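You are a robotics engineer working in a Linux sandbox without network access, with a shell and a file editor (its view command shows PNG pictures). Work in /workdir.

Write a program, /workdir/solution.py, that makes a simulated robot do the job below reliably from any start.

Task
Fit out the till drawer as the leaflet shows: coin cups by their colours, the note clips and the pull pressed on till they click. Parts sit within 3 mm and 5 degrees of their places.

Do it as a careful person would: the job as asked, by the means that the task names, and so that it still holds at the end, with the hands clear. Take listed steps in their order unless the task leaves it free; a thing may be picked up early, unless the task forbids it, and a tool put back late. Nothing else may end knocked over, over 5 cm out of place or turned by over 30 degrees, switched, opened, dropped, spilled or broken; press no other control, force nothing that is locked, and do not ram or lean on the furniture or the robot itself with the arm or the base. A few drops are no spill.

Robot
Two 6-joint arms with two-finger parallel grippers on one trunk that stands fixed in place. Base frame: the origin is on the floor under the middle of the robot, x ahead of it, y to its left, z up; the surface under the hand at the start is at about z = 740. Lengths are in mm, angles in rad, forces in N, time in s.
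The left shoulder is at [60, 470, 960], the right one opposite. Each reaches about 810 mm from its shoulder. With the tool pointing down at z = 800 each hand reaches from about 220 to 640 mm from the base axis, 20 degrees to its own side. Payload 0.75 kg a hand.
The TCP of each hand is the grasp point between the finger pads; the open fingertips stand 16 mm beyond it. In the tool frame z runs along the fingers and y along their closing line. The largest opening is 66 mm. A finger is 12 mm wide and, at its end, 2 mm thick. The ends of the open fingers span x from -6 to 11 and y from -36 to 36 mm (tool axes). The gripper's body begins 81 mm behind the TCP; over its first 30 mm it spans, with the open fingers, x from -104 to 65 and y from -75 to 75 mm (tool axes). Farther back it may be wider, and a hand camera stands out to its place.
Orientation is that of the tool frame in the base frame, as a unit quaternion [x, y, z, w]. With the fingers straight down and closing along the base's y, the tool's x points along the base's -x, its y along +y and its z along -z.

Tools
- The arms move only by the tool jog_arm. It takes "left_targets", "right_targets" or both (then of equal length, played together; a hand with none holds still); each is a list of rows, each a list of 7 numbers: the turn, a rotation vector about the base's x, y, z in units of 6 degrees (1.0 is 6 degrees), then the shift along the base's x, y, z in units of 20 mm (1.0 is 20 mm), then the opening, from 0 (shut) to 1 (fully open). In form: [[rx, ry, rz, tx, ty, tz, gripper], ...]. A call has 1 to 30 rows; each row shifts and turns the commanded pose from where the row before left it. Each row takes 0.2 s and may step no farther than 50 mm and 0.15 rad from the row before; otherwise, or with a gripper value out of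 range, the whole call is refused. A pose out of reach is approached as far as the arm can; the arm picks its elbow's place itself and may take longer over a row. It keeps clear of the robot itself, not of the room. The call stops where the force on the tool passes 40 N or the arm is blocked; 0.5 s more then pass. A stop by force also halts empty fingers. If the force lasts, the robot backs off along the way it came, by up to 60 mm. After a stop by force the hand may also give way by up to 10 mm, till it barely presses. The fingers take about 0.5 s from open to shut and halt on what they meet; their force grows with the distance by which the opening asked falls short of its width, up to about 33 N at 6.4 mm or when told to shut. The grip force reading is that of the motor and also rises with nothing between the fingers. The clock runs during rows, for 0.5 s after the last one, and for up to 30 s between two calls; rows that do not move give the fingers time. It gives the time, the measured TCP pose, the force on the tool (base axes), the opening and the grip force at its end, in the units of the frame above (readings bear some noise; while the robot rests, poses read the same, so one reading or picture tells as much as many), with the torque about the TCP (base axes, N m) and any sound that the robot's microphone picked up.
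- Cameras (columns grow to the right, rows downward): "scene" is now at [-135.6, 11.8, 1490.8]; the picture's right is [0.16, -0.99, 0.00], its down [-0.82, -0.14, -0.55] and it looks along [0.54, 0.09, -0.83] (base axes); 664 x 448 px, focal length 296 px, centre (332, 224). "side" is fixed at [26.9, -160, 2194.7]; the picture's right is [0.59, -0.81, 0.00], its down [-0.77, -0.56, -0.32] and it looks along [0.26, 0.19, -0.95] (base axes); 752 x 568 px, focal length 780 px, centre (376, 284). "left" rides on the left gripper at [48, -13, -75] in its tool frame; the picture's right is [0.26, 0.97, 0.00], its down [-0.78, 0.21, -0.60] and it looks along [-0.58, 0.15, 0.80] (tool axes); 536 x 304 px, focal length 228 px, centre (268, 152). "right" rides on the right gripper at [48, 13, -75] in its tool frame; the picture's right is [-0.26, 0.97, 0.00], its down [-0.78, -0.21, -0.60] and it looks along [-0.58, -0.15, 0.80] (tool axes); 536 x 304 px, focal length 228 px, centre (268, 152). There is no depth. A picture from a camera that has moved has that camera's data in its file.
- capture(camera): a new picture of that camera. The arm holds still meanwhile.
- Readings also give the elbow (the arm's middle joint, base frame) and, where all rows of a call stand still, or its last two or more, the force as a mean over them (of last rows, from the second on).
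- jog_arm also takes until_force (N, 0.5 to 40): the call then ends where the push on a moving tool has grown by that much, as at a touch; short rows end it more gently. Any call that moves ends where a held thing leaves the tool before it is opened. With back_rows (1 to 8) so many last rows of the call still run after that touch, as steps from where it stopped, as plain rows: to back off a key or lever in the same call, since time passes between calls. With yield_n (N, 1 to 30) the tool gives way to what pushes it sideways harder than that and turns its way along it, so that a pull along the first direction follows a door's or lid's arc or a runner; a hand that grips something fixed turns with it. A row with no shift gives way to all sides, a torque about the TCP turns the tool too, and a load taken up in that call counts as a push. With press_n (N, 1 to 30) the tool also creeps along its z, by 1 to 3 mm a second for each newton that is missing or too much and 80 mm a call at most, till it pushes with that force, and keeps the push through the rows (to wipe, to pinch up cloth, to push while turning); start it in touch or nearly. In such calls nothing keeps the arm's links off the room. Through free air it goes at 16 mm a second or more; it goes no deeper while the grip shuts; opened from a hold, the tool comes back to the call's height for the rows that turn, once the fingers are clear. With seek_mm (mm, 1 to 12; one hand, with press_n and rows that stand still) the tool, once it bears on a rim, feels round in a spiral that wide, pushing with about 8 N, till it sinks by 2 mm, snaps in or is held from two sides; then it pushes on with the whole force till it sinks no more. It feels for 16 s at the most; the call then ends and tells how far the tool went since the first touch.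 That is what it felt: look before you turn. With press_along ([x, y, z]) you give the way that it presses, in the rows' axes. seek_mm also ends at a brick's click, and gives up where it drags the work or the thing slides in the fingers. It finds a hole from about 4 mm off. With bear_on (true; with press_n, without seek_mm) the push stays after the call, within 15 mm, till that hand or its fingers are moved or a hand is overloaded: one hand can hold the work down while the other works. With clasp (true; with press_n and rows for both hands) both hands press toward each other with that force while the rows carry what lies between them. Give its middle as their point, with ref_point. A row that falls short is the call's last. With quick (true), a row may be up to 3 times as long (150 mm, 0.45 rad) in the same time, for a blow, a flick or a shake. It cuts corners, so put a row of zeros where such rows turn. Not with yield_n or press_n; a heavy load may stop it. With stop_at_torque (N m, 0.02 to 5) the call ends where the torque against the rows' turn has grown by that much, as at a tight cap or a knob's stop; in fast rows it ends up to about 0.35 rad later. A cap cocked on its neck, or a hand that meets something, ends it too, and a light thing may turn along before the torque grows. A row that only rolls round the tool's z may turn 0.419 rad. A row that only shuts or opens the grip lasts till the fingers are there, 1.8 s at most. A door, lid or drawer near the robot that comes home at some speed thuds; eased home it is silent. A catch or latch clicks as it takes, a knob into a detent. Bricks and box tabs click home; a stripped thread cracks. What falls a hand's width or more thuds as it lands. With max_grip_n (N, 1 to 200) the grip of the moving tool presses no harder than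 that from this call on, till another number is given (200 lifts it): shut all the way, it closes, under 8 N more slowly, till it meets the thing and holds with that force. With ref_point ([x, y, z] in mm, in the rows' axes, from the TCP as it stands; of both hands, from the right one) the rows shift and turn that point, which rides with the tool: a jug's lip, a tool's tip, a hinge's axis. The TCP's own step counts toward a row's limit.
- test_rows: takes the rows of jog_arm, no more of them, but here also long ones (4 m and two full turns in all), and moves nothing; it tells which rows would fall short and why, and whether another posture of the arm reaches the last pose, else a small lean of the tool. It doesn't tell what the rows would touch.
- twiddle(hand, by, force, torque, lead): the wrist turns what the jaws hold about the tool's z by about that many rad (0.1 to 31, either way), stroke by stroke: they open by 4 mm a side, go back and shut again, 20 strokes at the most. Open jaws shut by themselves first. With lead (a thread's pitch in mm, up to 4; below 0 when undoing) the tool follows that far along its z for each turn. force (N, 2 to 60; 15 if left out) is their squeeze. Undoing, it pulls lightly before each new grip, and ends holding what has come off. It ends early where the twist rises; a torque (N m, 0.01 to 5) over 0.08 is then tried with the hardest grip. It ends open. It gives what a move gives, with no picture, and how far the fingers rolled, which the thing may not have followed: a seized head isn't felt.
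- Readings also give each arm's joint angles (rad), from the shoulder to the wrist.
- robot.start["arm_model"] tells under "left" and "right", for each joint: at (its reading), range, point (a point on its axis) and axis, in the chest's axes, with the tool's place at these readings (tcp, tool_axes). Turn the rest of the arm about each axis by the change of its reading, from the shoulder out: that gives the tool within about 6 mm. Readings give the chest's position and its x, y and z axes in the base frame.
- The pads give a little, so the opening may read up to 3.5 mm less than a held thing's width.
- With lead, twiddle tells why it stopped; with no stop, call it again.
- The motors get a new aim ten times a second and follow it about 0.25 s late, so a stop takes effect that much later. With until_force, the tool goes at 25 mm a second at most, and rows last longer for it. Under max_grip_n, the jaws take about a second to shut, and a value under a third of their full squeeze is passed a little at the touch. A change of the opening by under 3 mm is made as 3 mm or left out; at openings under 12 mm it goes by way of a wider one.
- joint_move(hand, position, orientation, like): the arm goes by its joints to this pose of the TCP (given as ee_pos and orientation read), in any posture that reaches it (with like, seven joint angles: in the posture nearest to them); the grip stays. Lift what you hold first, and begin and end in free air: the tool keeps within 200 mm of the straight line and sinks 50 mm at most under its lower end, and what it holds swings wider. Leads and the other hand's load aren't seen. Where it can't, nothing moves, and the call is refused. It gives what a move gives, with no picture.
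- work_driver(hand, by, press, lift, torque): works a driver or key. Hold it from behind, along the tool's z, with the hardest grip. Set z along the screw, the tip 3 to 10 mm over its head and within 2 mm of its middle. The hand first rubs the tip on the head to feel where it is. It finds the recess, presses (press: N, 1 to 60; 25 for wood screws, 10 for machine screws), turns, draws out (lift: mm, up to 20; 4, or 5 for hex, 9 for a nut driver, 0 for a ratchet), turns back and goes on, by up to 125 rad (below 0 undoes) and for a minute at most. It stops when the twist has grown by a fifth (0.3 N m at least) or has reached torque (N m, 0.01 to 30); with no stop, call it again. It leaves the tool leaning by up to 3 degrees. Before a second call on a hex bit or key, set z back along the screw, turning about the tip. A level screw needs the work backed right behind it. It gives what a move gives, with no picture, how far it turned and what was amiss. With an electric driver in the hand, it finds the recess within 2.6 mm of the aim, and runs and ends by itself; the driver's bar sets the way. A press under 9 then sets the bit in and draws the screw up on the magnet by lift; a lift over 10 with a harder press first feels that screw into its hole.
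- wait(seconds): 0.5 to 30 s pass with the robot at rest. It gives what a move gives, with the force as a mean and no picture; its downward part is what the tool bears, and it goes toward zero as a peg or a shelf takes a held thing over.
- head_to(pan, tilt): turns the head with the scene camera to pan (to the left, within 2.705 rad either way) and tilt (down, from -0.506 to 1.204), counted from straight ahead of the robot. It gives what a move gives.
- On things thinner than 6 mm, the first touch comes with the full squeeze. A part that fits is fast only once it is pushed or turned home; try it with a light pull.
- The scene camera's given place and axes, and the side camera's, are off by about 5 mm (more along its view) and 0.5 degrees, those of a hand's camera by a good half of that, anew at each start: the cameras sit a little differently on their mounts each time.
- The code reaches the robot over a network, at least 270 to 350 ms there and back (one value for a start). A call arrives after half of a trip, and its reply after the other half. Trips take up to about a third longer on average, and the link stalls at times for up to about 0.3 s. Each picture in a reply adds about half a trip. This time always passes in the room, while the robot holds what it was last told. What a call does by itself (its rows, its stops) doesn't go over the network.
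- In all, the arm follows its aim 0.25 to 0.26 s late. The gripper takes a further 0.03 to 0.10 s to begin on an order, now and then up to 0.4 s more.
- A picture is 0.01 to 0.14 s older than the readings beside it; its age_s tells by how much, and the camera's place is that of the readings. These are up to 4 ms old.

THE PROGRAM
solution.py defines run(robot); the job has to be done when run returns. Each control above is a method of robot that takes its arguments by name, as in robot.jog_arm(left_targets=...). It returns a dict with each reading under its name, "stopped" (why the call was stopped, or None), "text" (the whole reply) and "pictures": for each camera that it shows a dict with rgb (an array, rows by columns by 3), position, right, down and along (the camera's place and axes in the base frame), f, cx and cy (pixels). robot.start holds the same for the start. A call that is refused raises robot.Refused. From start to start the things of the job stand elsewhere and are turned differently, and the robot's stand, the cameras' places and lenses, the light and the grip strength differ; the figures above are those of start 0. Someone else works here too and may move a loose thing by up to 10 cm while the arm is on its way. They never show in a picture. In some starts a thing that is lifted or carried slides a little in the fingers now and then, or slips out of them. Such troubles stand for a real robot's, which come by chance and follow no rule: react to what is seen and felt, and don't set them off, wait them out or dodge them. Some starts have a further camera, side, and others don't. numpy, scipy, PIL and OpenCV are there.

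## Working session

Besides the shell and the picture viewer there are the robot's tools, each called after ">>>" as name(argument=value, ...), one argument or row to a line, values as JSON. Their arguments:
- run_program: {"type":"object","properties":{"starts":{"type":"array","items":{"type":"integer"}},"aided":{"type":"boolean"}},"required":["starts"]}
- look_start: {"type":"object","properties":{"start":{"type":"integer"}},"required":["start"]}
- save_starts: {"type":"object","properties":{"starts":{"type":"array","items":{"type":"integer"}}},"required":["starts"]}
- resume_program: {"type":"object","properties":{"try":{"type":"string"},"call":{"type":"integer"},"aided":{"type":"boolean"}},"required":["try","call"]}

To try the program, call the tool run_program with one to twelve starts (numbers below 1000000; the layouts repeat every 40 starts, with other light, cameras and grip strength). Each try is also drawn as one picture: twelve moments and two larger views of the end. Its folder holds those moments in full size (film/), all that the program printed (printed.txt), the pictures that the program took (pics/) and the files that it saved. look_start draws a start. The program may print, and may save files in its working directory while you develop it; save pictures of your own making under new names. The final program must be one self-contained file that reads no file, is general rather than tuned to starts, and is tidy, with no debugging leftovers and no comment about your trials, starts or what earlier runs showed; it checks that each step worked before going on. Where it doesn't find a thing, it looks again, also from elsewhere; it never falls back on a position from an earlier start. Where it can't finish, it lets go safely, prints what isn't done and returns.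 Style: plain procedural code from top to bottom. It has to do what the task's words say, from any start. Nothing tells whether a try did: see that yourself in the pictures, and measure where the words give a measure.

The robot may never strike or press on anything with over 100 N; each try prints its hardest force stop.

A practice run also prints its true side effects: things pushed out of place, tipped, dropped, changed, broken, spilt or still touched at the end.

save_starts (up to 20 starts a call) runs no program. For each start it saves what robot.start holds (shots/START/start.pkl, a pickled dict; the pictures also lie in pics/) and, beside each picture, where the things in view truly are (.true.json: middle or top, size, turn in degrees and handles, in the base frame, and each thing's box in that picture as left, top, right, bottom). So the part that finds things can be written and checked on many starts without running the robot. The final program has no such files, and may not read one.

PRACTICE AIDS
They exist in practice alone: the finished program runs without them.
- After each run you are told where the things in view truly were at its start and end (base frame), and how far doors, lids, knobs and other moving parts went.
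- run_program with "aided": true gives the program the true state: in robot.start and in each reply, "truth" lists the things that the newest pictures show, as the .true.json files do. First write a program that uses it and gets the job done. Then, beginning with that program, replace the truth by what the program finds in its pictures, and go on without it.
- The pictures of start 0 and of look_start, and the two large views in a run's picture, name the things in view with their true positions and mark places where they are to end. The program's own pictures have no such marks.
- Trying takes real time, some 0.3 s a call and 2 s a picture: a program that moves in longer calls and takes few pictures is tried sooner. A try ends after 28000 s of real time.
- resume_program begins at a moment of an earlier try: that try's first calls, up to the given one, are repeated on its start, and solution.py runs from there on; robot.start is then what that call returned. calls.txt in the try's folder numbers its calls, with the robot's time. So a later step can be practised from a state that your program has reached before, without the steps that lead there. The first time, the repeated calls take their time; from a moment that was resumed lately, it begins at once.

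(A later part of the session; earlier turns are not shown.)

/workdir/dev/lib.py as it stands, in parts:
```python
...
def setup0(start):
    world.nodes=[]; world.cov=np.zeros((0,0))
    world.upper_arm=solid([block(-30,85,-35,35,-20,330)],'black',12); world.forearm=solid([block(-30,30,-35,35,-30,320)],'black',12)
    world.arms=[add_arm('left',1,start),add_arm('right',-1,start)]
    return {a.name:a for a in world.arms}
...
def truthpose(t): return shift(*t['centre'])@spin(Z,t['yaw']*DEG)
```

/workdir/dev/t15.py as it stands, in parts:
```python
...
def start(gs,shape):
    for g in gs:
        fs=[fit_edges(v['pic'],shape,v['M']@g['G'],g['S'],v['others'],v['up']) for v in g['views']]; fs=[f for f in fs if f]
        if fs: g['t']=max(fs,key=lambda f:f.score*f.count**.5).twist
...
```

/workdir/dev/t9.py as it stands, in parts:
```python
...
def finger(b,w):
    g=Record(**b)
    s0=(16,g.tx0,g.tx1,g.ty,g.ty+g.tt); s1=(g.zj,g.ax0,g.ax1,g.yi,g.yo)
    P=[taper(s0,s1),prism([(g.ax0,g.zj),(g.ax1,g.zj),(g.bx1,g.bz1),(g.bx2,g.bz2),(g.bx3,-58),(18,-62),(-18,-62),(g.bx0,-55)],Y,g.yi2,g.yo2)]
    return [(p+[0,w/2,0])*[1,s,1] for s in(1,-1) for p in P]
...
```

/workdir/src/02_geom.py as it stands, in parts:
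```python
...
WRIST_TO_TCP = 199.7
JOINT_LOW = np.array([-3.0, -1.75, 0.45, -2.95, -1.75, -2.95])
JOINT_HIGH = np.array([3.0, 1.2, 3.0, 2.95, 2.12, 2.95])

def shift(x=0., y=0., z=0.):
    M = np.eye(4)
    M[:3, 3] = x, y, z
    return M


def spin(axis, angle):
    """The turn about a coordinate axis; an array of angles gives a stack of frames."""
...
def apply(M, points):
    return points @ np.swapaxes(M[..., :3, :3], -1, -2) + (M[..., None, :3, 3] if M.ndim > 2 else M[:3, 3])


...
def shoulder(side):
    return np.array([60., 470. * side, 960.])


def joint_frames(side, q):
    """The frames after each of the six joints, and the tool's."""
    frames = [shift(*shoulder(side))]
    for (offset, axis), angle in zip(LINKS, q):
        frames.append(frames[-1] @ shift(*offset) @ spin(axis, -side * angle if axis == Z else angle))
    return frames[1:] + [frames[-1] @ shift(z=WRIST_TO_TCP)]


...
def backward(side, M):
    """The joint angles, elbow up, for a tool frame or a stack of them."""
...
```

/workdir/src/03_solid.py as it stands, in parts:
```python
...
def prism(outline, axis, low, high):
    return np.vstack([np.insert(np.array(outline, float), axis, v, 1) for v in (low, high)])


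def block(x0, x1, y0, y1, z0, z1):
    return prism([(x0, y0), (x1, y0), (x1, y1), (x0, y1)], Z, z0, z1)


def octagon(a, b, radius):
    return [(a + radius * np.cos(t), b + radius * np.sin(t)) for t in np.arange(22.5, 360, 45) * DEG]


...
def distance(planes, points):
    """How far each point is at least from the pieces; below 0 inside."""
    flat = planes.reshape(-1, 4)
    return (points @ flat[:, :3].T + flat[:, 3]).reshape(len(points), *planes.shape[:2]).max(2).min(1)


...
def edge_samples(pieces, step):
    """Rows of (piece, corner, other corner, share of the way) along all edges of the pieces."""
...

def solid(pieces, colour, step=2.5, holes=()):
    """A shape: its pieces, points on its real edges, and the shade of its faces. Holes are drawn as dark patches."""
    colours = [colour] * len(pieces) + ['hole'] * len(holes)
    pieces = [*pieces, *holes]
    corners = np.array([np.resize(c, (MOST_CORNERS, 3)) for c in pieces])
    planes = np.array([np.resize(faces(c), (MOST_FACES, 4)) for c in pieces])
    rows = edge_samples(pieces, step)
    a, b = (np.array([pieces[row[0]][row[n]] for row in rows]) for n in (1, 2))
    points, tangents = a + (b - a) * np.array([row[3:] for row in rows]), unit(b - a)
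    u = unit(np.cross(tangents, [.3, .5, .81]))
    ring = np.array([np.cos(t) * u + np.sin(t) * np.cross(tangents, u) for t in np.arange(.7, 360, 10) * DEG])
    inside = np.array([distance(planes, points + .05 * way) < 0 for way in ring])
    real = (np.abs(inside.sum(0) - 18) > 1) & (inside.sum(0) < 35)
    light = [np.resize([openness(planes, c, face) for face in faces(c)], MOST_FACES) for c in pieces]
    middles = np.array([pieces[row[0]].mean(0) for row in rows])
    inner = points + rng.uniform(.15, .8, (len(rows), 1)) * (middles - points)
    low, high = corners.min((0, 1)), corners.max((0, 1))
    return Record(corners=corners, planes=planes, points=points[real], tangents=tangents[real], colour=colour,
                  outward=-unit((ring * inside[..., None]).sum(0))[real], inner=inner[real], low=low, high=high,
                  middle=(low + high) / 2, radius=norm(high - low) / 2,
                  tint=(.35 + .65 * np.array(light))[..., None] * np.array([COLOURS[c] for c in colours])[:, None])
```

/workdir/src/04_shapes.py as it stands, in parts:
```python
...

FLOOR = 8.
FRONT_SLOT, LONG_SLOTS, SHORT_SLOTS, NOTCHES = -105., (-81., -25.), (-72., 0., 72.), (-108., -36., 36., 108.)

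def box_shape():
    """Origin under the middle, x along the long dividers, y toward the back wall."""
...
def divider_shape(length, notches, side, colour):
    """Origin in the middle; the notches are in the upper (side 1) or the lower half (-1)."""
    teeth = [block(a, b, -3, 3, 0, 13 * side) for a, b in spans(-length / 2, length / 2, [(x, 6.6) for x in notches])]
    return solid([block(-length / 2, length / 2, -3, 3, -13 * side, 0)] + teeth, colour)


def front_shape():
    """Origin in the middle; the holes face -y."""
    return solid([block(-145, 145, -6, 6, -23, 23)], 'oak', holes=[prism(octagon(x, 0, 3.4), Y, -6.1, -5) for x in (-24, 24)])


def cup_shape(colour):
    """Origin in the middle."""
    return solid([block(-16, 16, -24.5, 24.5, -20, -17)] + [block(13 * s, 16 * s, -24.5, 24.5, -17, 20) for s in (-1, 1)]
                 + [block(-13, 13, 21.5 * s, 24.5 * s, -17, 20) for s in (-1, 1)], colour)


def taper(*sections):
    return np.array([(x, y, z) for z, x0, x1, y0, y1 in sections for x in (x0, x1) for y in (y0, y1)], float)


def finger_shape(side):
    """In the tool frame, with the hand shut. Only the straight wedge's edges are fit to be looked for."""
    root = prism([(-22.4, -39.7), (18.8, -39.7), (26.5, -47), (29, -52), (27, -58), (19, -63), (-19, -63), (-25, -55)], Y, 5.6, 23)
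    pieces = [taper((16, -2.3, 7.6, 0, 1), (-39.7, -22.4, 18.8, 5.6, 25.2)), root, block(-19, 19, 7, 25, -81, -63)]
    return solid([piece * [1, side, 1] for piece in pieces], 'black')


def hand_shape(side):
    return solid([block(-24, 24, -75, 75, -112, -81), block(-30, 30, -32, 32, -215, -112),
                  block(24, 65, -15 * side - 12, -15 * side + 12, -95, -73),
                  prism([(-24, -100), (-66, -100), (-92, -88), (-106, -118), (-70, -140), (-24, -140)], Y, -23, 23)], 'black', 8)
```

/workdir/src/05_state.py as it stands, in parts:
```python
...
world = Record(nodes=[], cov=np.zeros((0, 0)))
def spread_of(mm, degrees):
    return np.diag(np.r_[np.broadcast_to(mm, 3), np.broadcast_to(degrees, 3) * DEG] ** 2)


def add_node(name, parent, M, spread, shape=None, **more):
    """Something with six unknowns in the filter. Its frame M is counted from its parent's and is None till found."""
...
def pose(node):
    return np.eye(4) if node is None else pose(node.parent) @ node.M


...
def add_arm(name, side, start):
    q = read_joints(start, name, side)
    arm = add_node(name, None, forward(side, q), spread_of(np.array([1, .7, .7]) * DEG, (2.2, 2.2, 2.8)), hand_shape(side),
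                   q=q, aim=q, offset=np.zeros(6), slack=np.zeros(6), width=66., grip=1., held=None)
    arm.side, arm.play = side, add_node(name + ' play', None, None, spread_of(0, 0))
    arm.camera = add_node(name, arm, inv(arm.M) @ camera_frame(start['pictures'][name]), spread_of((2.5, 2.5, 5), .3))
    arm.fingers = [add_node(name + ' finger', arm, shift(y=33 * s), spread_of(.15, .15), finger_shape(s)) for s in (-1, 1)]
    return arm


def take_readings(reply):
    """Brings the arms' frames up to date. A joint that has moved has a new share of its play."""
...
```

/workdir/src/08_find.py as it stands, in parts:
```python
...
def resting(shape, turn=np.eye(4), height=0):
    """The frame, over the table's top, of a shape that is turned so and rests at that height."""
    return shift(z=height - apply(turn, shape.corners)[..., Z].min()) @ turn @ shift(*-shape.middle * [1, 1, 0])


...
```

```bash
cd /workdir; python3 - <<'E'
import re
p='src/03_solid.py'; s=open(p).read()
s=s.replace('''def solid(pieces''','''def skin(pieces, step):
    """Points all over the pieces' surface, about a step apart."""
    points = list(pieces) + [[pieces[k][i] + t * (pieces[k][j] - pieces[k][i]) for k, i, j, t in edge_samples(pieces, step / 3)]]
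    for corners in pieces:
        for a, b, c in corners[ConvexHull(corners).simplices]:
            points.append(rng.dirichlet(np.ones(3), int(2 * norm(np.cross(b - a, c - a)) / step ** 2)) @ [a, b, c])
    points = np.vstack(points)
    return points[np.unique((points / step).round(), axis=0, return_index=True)[1]]


def solid(pieces''')
s=s.replace("middle=(low + high) / 2, radius=norm(high - low) / 2,","middle=(low + high) / 2, radius=norm(high - low) / 2, skin=skin(pieces, 2.4 * step),")
open(p,'w').write(s)
p='src/04_shapes.py'; s=open(p).read()
s=s.replace('FLOOR = 8.\n','TABLE, FLOOR = 740., 8.\n')
s=s.replace('''def taper(''','''def clip_shape():
    """Origin between the jaws' roots; the tongue points to -y."""
    bends = [(-8.2, 3.3), (-77, -25.4), (-89.3, -21.8)]
    tongue = [prism([(y, z + t) for y, z in bends[k:k + 2] for t in (-1.45, 1.45)], X, -8.1, 8.1) for k in (0, 1)]
    return solid([block(-10, 10, -8.2, 8.2, 0, 16.5)] + [block(-10, 10, 5.4 * s, 8.2 * s, -10.5, 0) for s in (-1, 1)] + tongue, 'black')


def pull_shape():
    """The pegs point to +y; the posts end at y = 7."""
    bar = [(-10 + y * a, z * b) for y, z in [(5, 6), (3, 7.8)] for a in (-1, 1) for b in (-1, 1)]
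    return solid([prism(bar, X, -38, 38)] + [block(x - 6, x + 6, -5, 7, -6, 6) for x in (-24, 24)]
                 + [prism(octagon(x, 0, 2.8), Y, 7, 15) for x in (-24, 24)], 'brass')


def rail_shape():
    return solid([block(-107, 107, -4.6, 4.6, 0, 27.3), block(-107, 107, 4.6, 34, 0, 4.3)], 'green')


def rack_shape():
    return solid([block(52 * s, 72 * s, -118, 118, 0, 14) for s in (-1, 1)]
                 + [block(-52, 52, 98 * s, 118 * s, 0, 3.7) for s in (-1, 1)], 'green')


def leaflet_shape():
    return solid([prism([(0, 0), (2, 0), (180, 245), (178, 245)], X, -213, 213)], 'white', 5)


def taper(''')
s=s.replace("for piece in pieces], 'black')","for piece in pieces], 'black', 2.2)").replace("Y, -23, 23)], 'black', 8)","Y, -23, 23)], 'black', 7)")
open(p,'w').write(s)
E
grep -n "leaf_p" -A2 dev/pm.py | head; mv src/08_find.py src/07_find.py; mv src/07_look.py /tmp/07_look_old.py
cat > src/08_reach.py <<'E'
# ---------------------------------------------------------------- room and reach

def limbs(arm):
    frames = joint_frames(arm.side, arm.q + arm.offset)
    return [(world.upper_arm, frames[1]), (world.forearm, frames[2])]


def arm_of(node):
    return node if node is None or node.side else arm_of(node.parent)


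def other(arm):
    return world.arms[arm is world.arms[0]]


def bodies_on_table(*but):
    return [(node.shape, pose(node)) for node in world.nodes
            if node.shape is not None and node.M is not None and arm_of(node) is None and all(node is not b for b in but)]


def bodies_of(arm):
    """The arm with its fingers and what it holds."""
    return limbs(arm) + [(node.shape, pose(node)) for node in world.nodes if node.shape is not None and arm_of(node) is arm]


def within(points, low, high):
    return ((points > low) & (points < high)).all(-1)


def room_around(points, bodies, most, level=TABLE):
    """How much room each point has from the table's top and the bodies, up to a limit."""
    flat = points.reshape(-1, 3)
    heights = flat[:, Z].copy()
    room = np.minimum(heights - level, most)
    for shape, M in bodies:
        near = np.flatnonzero(heights < apply(M, shape.corners)[..., Z].max() + most)
        local = apply(inv(M), flat[near])
        close = within(local, shape.low - most, shape.high + most)
        near, local = near[close], local[close]
        for corners, planes in zip(shape.corners, shape.planes) if len(near) else ():
            close = within(local, corners.min(0) - most, corners.max(0) + most)
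            room[near[close]] = np.minimum(room[near[close]], distance(planes[None], local[close]))
    return room.reshape(points.shape[:-1])


def hand_room(arm, frames, openings, bodies, most=10, level=TABLE):
    """The room that the hand has at each tool frame. Its body is kept farther off than its fingers."""
    rooms = []
    for k in range(0, len(frames), 60):
        half = np.broadcast_to(openings, len(frames))[k:k + 60, None, None] / 2
        points = apply(frames[k:k + 60], arm.skin + half * arm.spreads)
        rooms.append((room_around(points, bodies, most + arm.margins.max(), level) - arm.margins).min(1))
    return np.concatenate(rooms) if rooms else np.zeros(0)


def strain(arm, frames):
    """How awkward each tool frame is for the arm; infinite where it is out of reach."""
    q = backward(arm.side, frames) - arm.offset
    reach = norm(frames[..., :3, 3] - WRIST_TO_TCP * frames[..., :3, Z] - shoulder(arm.side), axis=-1)
    spare = np.minimum(q - JOINT_LOW, JOINT_HIGH - q).min(-1)
    cost = (np.maximum(reach - 545, 0) / 25) ** 2 + (np.maximum(.25 - spare, 0) / .18) ** 2 + 4 * (1 + frames[..., Z, Z])
    return np.where((spare > 0) & (reach < 591), cost + .05 * q[..., 5] ** 2, np.inf)


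def stance_cost(arm, frames, openings, bodies):
    """The cost of coming down on each tool frame and standing there with the fingers that far apart."""
    cost = np.maximum(strain(arm, frames), strain(arm, shift(z=HOVER) @ frames) - 1)
    cost[frames[:, Z, Z] > -.45] = np.inf
    able = np.flatnonzero(cost < np.inf)
    room = hand_room(arm, frames[able], np.broadcast_to(openings, len(frames))[able], bodies, 5)
    cost[able] += np.where(room > .3, (np.maximum(4 - room, 0) / 2) ** 2, np.inf)
    return cost
E
cat > src/11_plan.py <<'E'
# ---------------------------------------------------------------- the kinds of parts, and how a hand can hold them

PAD = np.array([2.3, 0, 11])


def grasps_on(shape, sites):
    """All ways to pinch a shape. A site is (point between the pads, closing direction, width, cost)."""
    rows = []
    for point, across, width, cost in sites:
        base = shift(*point)
        base[:3, :3] = Rotation.align_vectors([across], [[0, 1, 0]])[0].as_matrix()
        rows += [(base @ spin(Y, lean) @ spin(Z, turn) @ shift(*-PAD), width, cost)
                 for lean in np.arange(0, 360, 15) * DEG for turn in (0, np.pi)]
    frames, widths, costs = map(np.array, zip(*rows))
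    clear = np.all([hand_room(arm, frames, widths + 2, [(shape, np.eye(4))], 2, -np.inf) > .5 for arm in world.arms], 0)
    return Record(frames=frames[clear], widths=widths[clear], costs=costs[clear])


def make_kind(name, shape, sites, rests, alike=(), unlike=(), **more):
    """Turned by a frame in alike, the part is the same; by one in unlike, it only looks much the same."""
    return Record(name=name, shape=shape, grasps=grasps_on(shape, sites), rests=np.array(rests),
                  alike=np.array([np.eye(4), *alike]), unlike=unlike, **more)


def make_kinds():
    ex, ey, ez = np.eye(3)
    half = [spin(axis, np.pi) for axis in (X, Y, Z)]
    flat, aside = ([spin(axis, s * np.pi / 2) for s in (-1, 1)] for axis in (X, Y))

    def board(name, shape, spots, entry, alike, unlike):
        _, thick, tall = shape.high - shape.low
        sites = [((x, 0, s * (tall / 2 - 9)), ey, round(thick), (x / 70) ** 2) for x in spots for s in (-1, 1)]
        sites += [((x, 0, 0), ez, tall, 2 + (x / 70) ** 2) for x in spots]
        rests = [resting(shape, height=3)] + [resting(shape, turn) for turn in flat]
        return make_kind(name, shape, sites, rests, alike, unlike, entry=entry, force=200)

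    kinds = [board('long divider', divider_shape(290, SHORT_SLOTS, 1, 'walnut'), (-96, -48, -18, 18, 48, 96), 46, half[2:], half[:1]),
             board('short divider', divider_shape(208, (-87, -31), -1, 'birch'), (-59, -10, 20, 50, 78), 34, [], half),
             board('front', front_shape(), (-90, -45, 0, 45, 90), 46, half[1:2], half[2:])]
    sites = [((0, 0, z), ey, 49, 0) for z in (14.5, -14.5)] + [((0, 0, 0), ey, 49, 1)]
    sites += [((0, 0, z), ex, 32, .5) for z in (12, -12)] + [((0, 0, 0), ez, 40, 2)][:0]
    for colour in ('red', 'yellow', 'grey'):
        cup = cup_shape(colour)
        rests = [resting(cup, turn) for turn in (np.eye(4), flat[0], aside[0], half[0])]
        kinds.append(make_kind(colour + ' cup', cup, sites, rests, half[2:], half[:1], entry=40, force=15))
    clip = clip_shape()
    sites = [((0, 0, 12.5), ex, 20, .5), ((0, 0, 11.5), ey, 16.4, 0)]
    sites += [((0, y, z), across, width, 2) for y, z in [(-36, -8.3), (-60, -18.3)]
              for across, width in [(ex, 16.2), ((0, -.385, .923), 2.7)]]
    rests = [shift(z=27.3)] + [resting(clip, turn) for turn in aside + [spin(X, -12.5 * DEG), spin(X, 155 * DEG)]]
    kinds.append(make_kind('note clip', clip, sites, rests, entry=12, force=200))
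    pull = pull_shape()
    sites = [((x, -10, z), ey, 10, abs(x) / 10) for x in (-7, 0, 7) for z in (-3, 3)]
    sites += [((x, -10, 0), ez, 15.6, 1 + abs(x) / 20) for x in (-30, 0, 30)]
    kinds.append(make_kind('pull', pull, sites, [resting(pull), resting(pull, flat[1])], half[1:2], entry=8, force=200))
    return {kind.name: kind for kind in kinds}


def list_places():
    """The leaflet's steps: which kind of part goes where in the box."""
    places = [('long divider', shift(0, y, FLOOR + 13)) for y in LONG_SLOTS[::-1]]
    places += [('short divider', shift(x, 6, FLOOR + 13) @ spin(Z, np.pi / 2)) for x in SHORT_SLOTS]
    places += [('front', shift(0, FRONT_SLOT, FLOOR + 23))]
    places += [(colour + ' cup', shift(NOTCHES[k // 2] + (-16.5, 16.5)[k % 2], np.mean(LONG_SLOTS), FLOOR + 20))
               for k, colour in enumerate(3 * ['red'] + 3 * ['yellow'] + 2 * ['grey'])]
    places += [('note clip', shift(x, 111, 36)) for x in NOTCHES]
    places += [('pull', shift(0, FRONT_SLOT - 13, FLOOR + 23))]
    return [Record(kind=world.kinds[name], M=M, part=None) for name, M in places]
E
python3 - <<'E'
p='/workdir/src/05_state.py'; s=open(p).read()
s=s.replace('''    return arm


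def take''','''    skins = [finger.shape.skin for finger in arm.fingers] + [arm.shape.skin]
    arm.skin = np.vstack(skins)
    arm.spreads = np.repeat([[0, -1, 0], [0, 1, 0], [0, 0, 0]], [len(points) for points in skins], 0)
    arm.margins = np.clip(-arm.skin[:, Z] - 15, 0, 60) / 10
    return arm


def take''')
open(p,'w').write(s)
p='/workdir/src/02_geom.py'; s=open(p).read()
s=s.replace('-2.95, -1.75, -2.95','-2.6, 0.25, -2.98').replace('2.95, 2.12, 2.95','2.6, 2.12, 2.98').replace('JOINT_LOW =','HOVER = 70.\nJOINT_LOW =')
open(p,'w').write(s)
E
cat > dev/t20.py <<'E'
from lib import *
import json
st=pickle.load(open('../shots/0/start.pkl','rb'))
t=time.time(); A=setup0(st); world.kinds=make_kinds(); print(time.time()-t,{k:len(v.grasps.costs) for k,v in world.kinds.items()},len(A['left'].skin))
box=add_node('box',None,np.eye(4),spread_of(1,1),box_shape()); places=list_places()
add_node('platform',None,np.eye(4),spread_of(1,1),solid([block(-300,160,-650,650,700,835)],'black',40))
parts=[add_node('p',box,None,spread_of(1,1),p.kind.shape) for p in places]
for s in range(0,40):
    T=json.load(open(f'../shots/{s}/pics/000_scene.true.json'))['things']; b=[t for t in T if 'box' in t['name']][0]
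    box.M=truthpose(b)@shift(z=-27); line=''; t=time.time()
    for p in parts: p.M=None
    for k,(pl,p) in enumerate(zip(places,parts)):
        g=pl.kind.grasps; c=[]
        for a in world.arms:
            c.append(min((stance_cost(a,box.M@pl.M@S@g.frames,g.widths+(1 if k==18 else 5),bodies_on_table())+g.costs).min() for S in pl.kind.alike[:1]))
        p.M=pl.M; line+=(' |' if k in(2,5,6,14,18) else ' ')+''.join('-' if x==np.inf else str(min(9,int(x))) for x in c)
    print('%2d %4d %4d %4d'%(s,*b['centre'][:2],b['yaw']),line,round(time.time()-t,1))
E
cd dev; python3 t20.py 2>&1 | tail -45
```

```text
17:def leaf_p(b):
18-    g=Record(**b); return [prism([(0,0),(2,0),(g.y+2,g.h),(g.y,g.h)],Y,-g.L,g.L)]
19-def loadviews():
0.7548563480377197 {'long divider': 496, 'short divider': 490, 'front': 392, 'red cup': 240, 'yellow cup': 240, 'grey cup': 240, 'note clip': 188, 'pull': 252} 1127
 0  541  -10  -89  11 00 |1- 41 -0 |00 |0- 08 14 12 31 51 -0 -0 |8- -- -- -6 |-- 0.4
 1  406   37  -88  00 00 |0- 01 10 |00 |04 03 01 01 00 00 10 10 |0- 1- 33 -2 |-- 0.7
 2  483 -128  167  40 10 |-0 -0 30 |11 |-5 -3 -2 -1 50 40 20 20 |-0 -0 -0 -0 |-- 0.4
 3  554    2  -96  21 00 |0- 2- -1 |00 |0- 1- 15 23 42 61 -0 -0 |-- -- -- -8 |-- 0.3
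 4  547  -42  -92  30 10 |1- -1 -0 |00 |1- 14 23 31 61 -0 -0 -0 |-- -- -6 -5 |-- 0.4
 5  568  -48  -87  31 10 |2- -1 -0 |10 |1- 17 34 42 -1 -1 -0 -0 |-- -- -- -7 |-- 0.3
 6  462  -25  -88  00 00 |02 10 -0 |00 |03 01 01 00 10 20 30 70 |3- 5- -2 -2 |-- 0.6
 7  570   62  -78  0- 03 |0- 2- -2 |01 |0- 0- 0- 1- 1- 3- 56 -- |5- -- -- -- |-- 0.3
 8  443  -56 -101  00 00 |02 10 -0 |00 |02 01 00 10 10 30 50 -0 |5- 74 -0 -0 |-- 0.6
 9  499  -26  -87  00 00 |03 30 -0 |00 |04 03 01 11 20 30 70 -0 |5- -- -3 -4 |-- 0.5
10  481 -107  -16  -0 -0 |10 -0 -0 |-0 |-0 80 -0 -0 -0 -0 -0 -1 |02 12 -2 -- |-- 0.5
11  550   66  -80  0- 02 |0- 1- -1 |01 |0- 0- 0- 0- 1- 2- 33 6- |3- 4- -- -- |-- 0.3
12  492  -15  -70  01 00 |01 -0 -0 |00 |04 03 02 11 20 30 50 -0 |0- -- -3 -5 |-- 0.5
13  464  -10   10  50 -0 |00 01 1- |-0 |-0 -0 -0 -0 -1 -1 -2 -3 |02 02 0- 1- |-- 0.4
14  399   43  -85  00 00 |0- 01 10 |00 |04 03 01 01 00 00 00 10 |0- 0- 23 -2 |-- 0.7
15  537   59   92  1- -- |31 0- 0- |-- |-- -- -- -- 5- 4- 2- 2- |-0 01 0- 0- |-- 0.2
16  483 -106   -6  -0 -0 |10 50 -0 |-0 |-0 -0 -0 -0 -0 -0 -0 -1 |00 12 -2 -- |-- 0.5
17  443    4  -90  00 00 |0- 00 40 |00 |03 02 01 00 00 10 20 30 |2- 2- -2 -2 |-- 0.6
18  457 -137  169  50 10 |-0 -0 20 |10 |-3 -1 -1 -0 50 40 20 20 |-0 -0 -0 -0 |-- 0.5
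19  558   57  -86  06 01 |0- 1- -2 |01 |0- 0- 0- 1- 16 34 42 -2 |5- 6- -- -- |-- 0.3
20  421  -21  -89  00 00 |01 10 -0 |00 |02 01 00 00 00 10 20 30 |1- 24 -2 -0 |-- 0.6
21  401 -113 -101  10 00 |00 40 -0 |00 |00 00 10 10 30 40 -0 -0 |76 -0 -0 -0 |-- 0.7
22  486    1  -84  00 00 |05 11 -0 |00 |06 03 02 01 10 20 30 70 |2- 4- -4 -4 |-- 0.5
23  495 -129  169  -0 10 |-0 -0 40 |11 |-6 -3 -2 -1 70 -0 20 30 |-0 -0 -0 -0 |-- 0.4
24  589  -18   93  -- -- |-0 -2 1- |-- |-- -- -- -- -- -- -- -- |-0 -0 2- 0- |-- 0.1
25  491 -101  -87  10 10 |30 -0 -0 |00 |01 11 20 30 60 -0 -0 -0 |-- -2 -2 -2 |-- 0.5
26  529   10    5  41 -0 |00 14 5- |-0 |-0 60 -1 -1 -3 -4 -- -- |06 0- 0- -- |-- 0.3
27  565   78  -84  0- 02 |0- 1- -4 |01 |0- 0- 0- 0- 1- 2- 44 7- |4- 5- -- -- |-- 0.3
28  490 -132  -97  60 10 |40 -0 -0 |10 |31 20 -0 70 -0 -0 -0 -0 |-- -2 -2 -0 |-- 0.5
29  450 -124    7  -0 -0 |10 10 50 |-0 |-0 -0 -0 -0 -0 -0 -0 -1 |00 10 42 -- |-- 0.5
30  418  -21 -101  00 00 |0- 00 20 |00 |02 01 00 00 00 10 20 30 |2- 26 -0 -0 |-- 0.6
31  520 -126    4  -0 -0 |20 -0 -3 |-0 |-0 -0 -0 -0 -0 -0 -1 -2 |10 71 -5 -- |-- 0.4
32  510  -25   90  21 -6 |-0 20 04 |-- |-2 -2 -4 -5 -- -- 4- -- |-0 -0 00 0- |-- 0.3
33  613  -66  102  -- -- |-0 -1 -2 |-- |-- -- -- -- -- -- -- -- |-0 -0 -2 1- |-- 0.1
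34  443  -34  -99  00 00 |04 10 -0 |00 |03 01 01 00 10 20 30 60 |4- 46 -2 -0 |-- 0.6
35  500   -4  103  15 1- |-0 40 01 |2- |-- -- -- 5- 3- 1- 1- 0- |-0 20 00 08 |-- 0.3
36  477  -21  -80  00 00 |01 40 -0 |00 |03 02 01 10 10 30 40 -0 |3- 7- -2 -3 |-- 0.5
37  514  -41  -85  10 00 |12 -0 -0 |00 |04 03 11 11 30 50 -0 -0 |7- -- -3 -4 |-- 0.4
38  470  -80  -86  10 00 |10 -0 -0 |00 |01 01 10 10 30 50 -0 -0 |7- -2 -2 -2 |-- 0.5
39  506  -18 -100  10 00 |0- 11 -0 |00 |07 03 12 11 20 40 70 -0 |6- -- -5 -2 |-- 0.5
```

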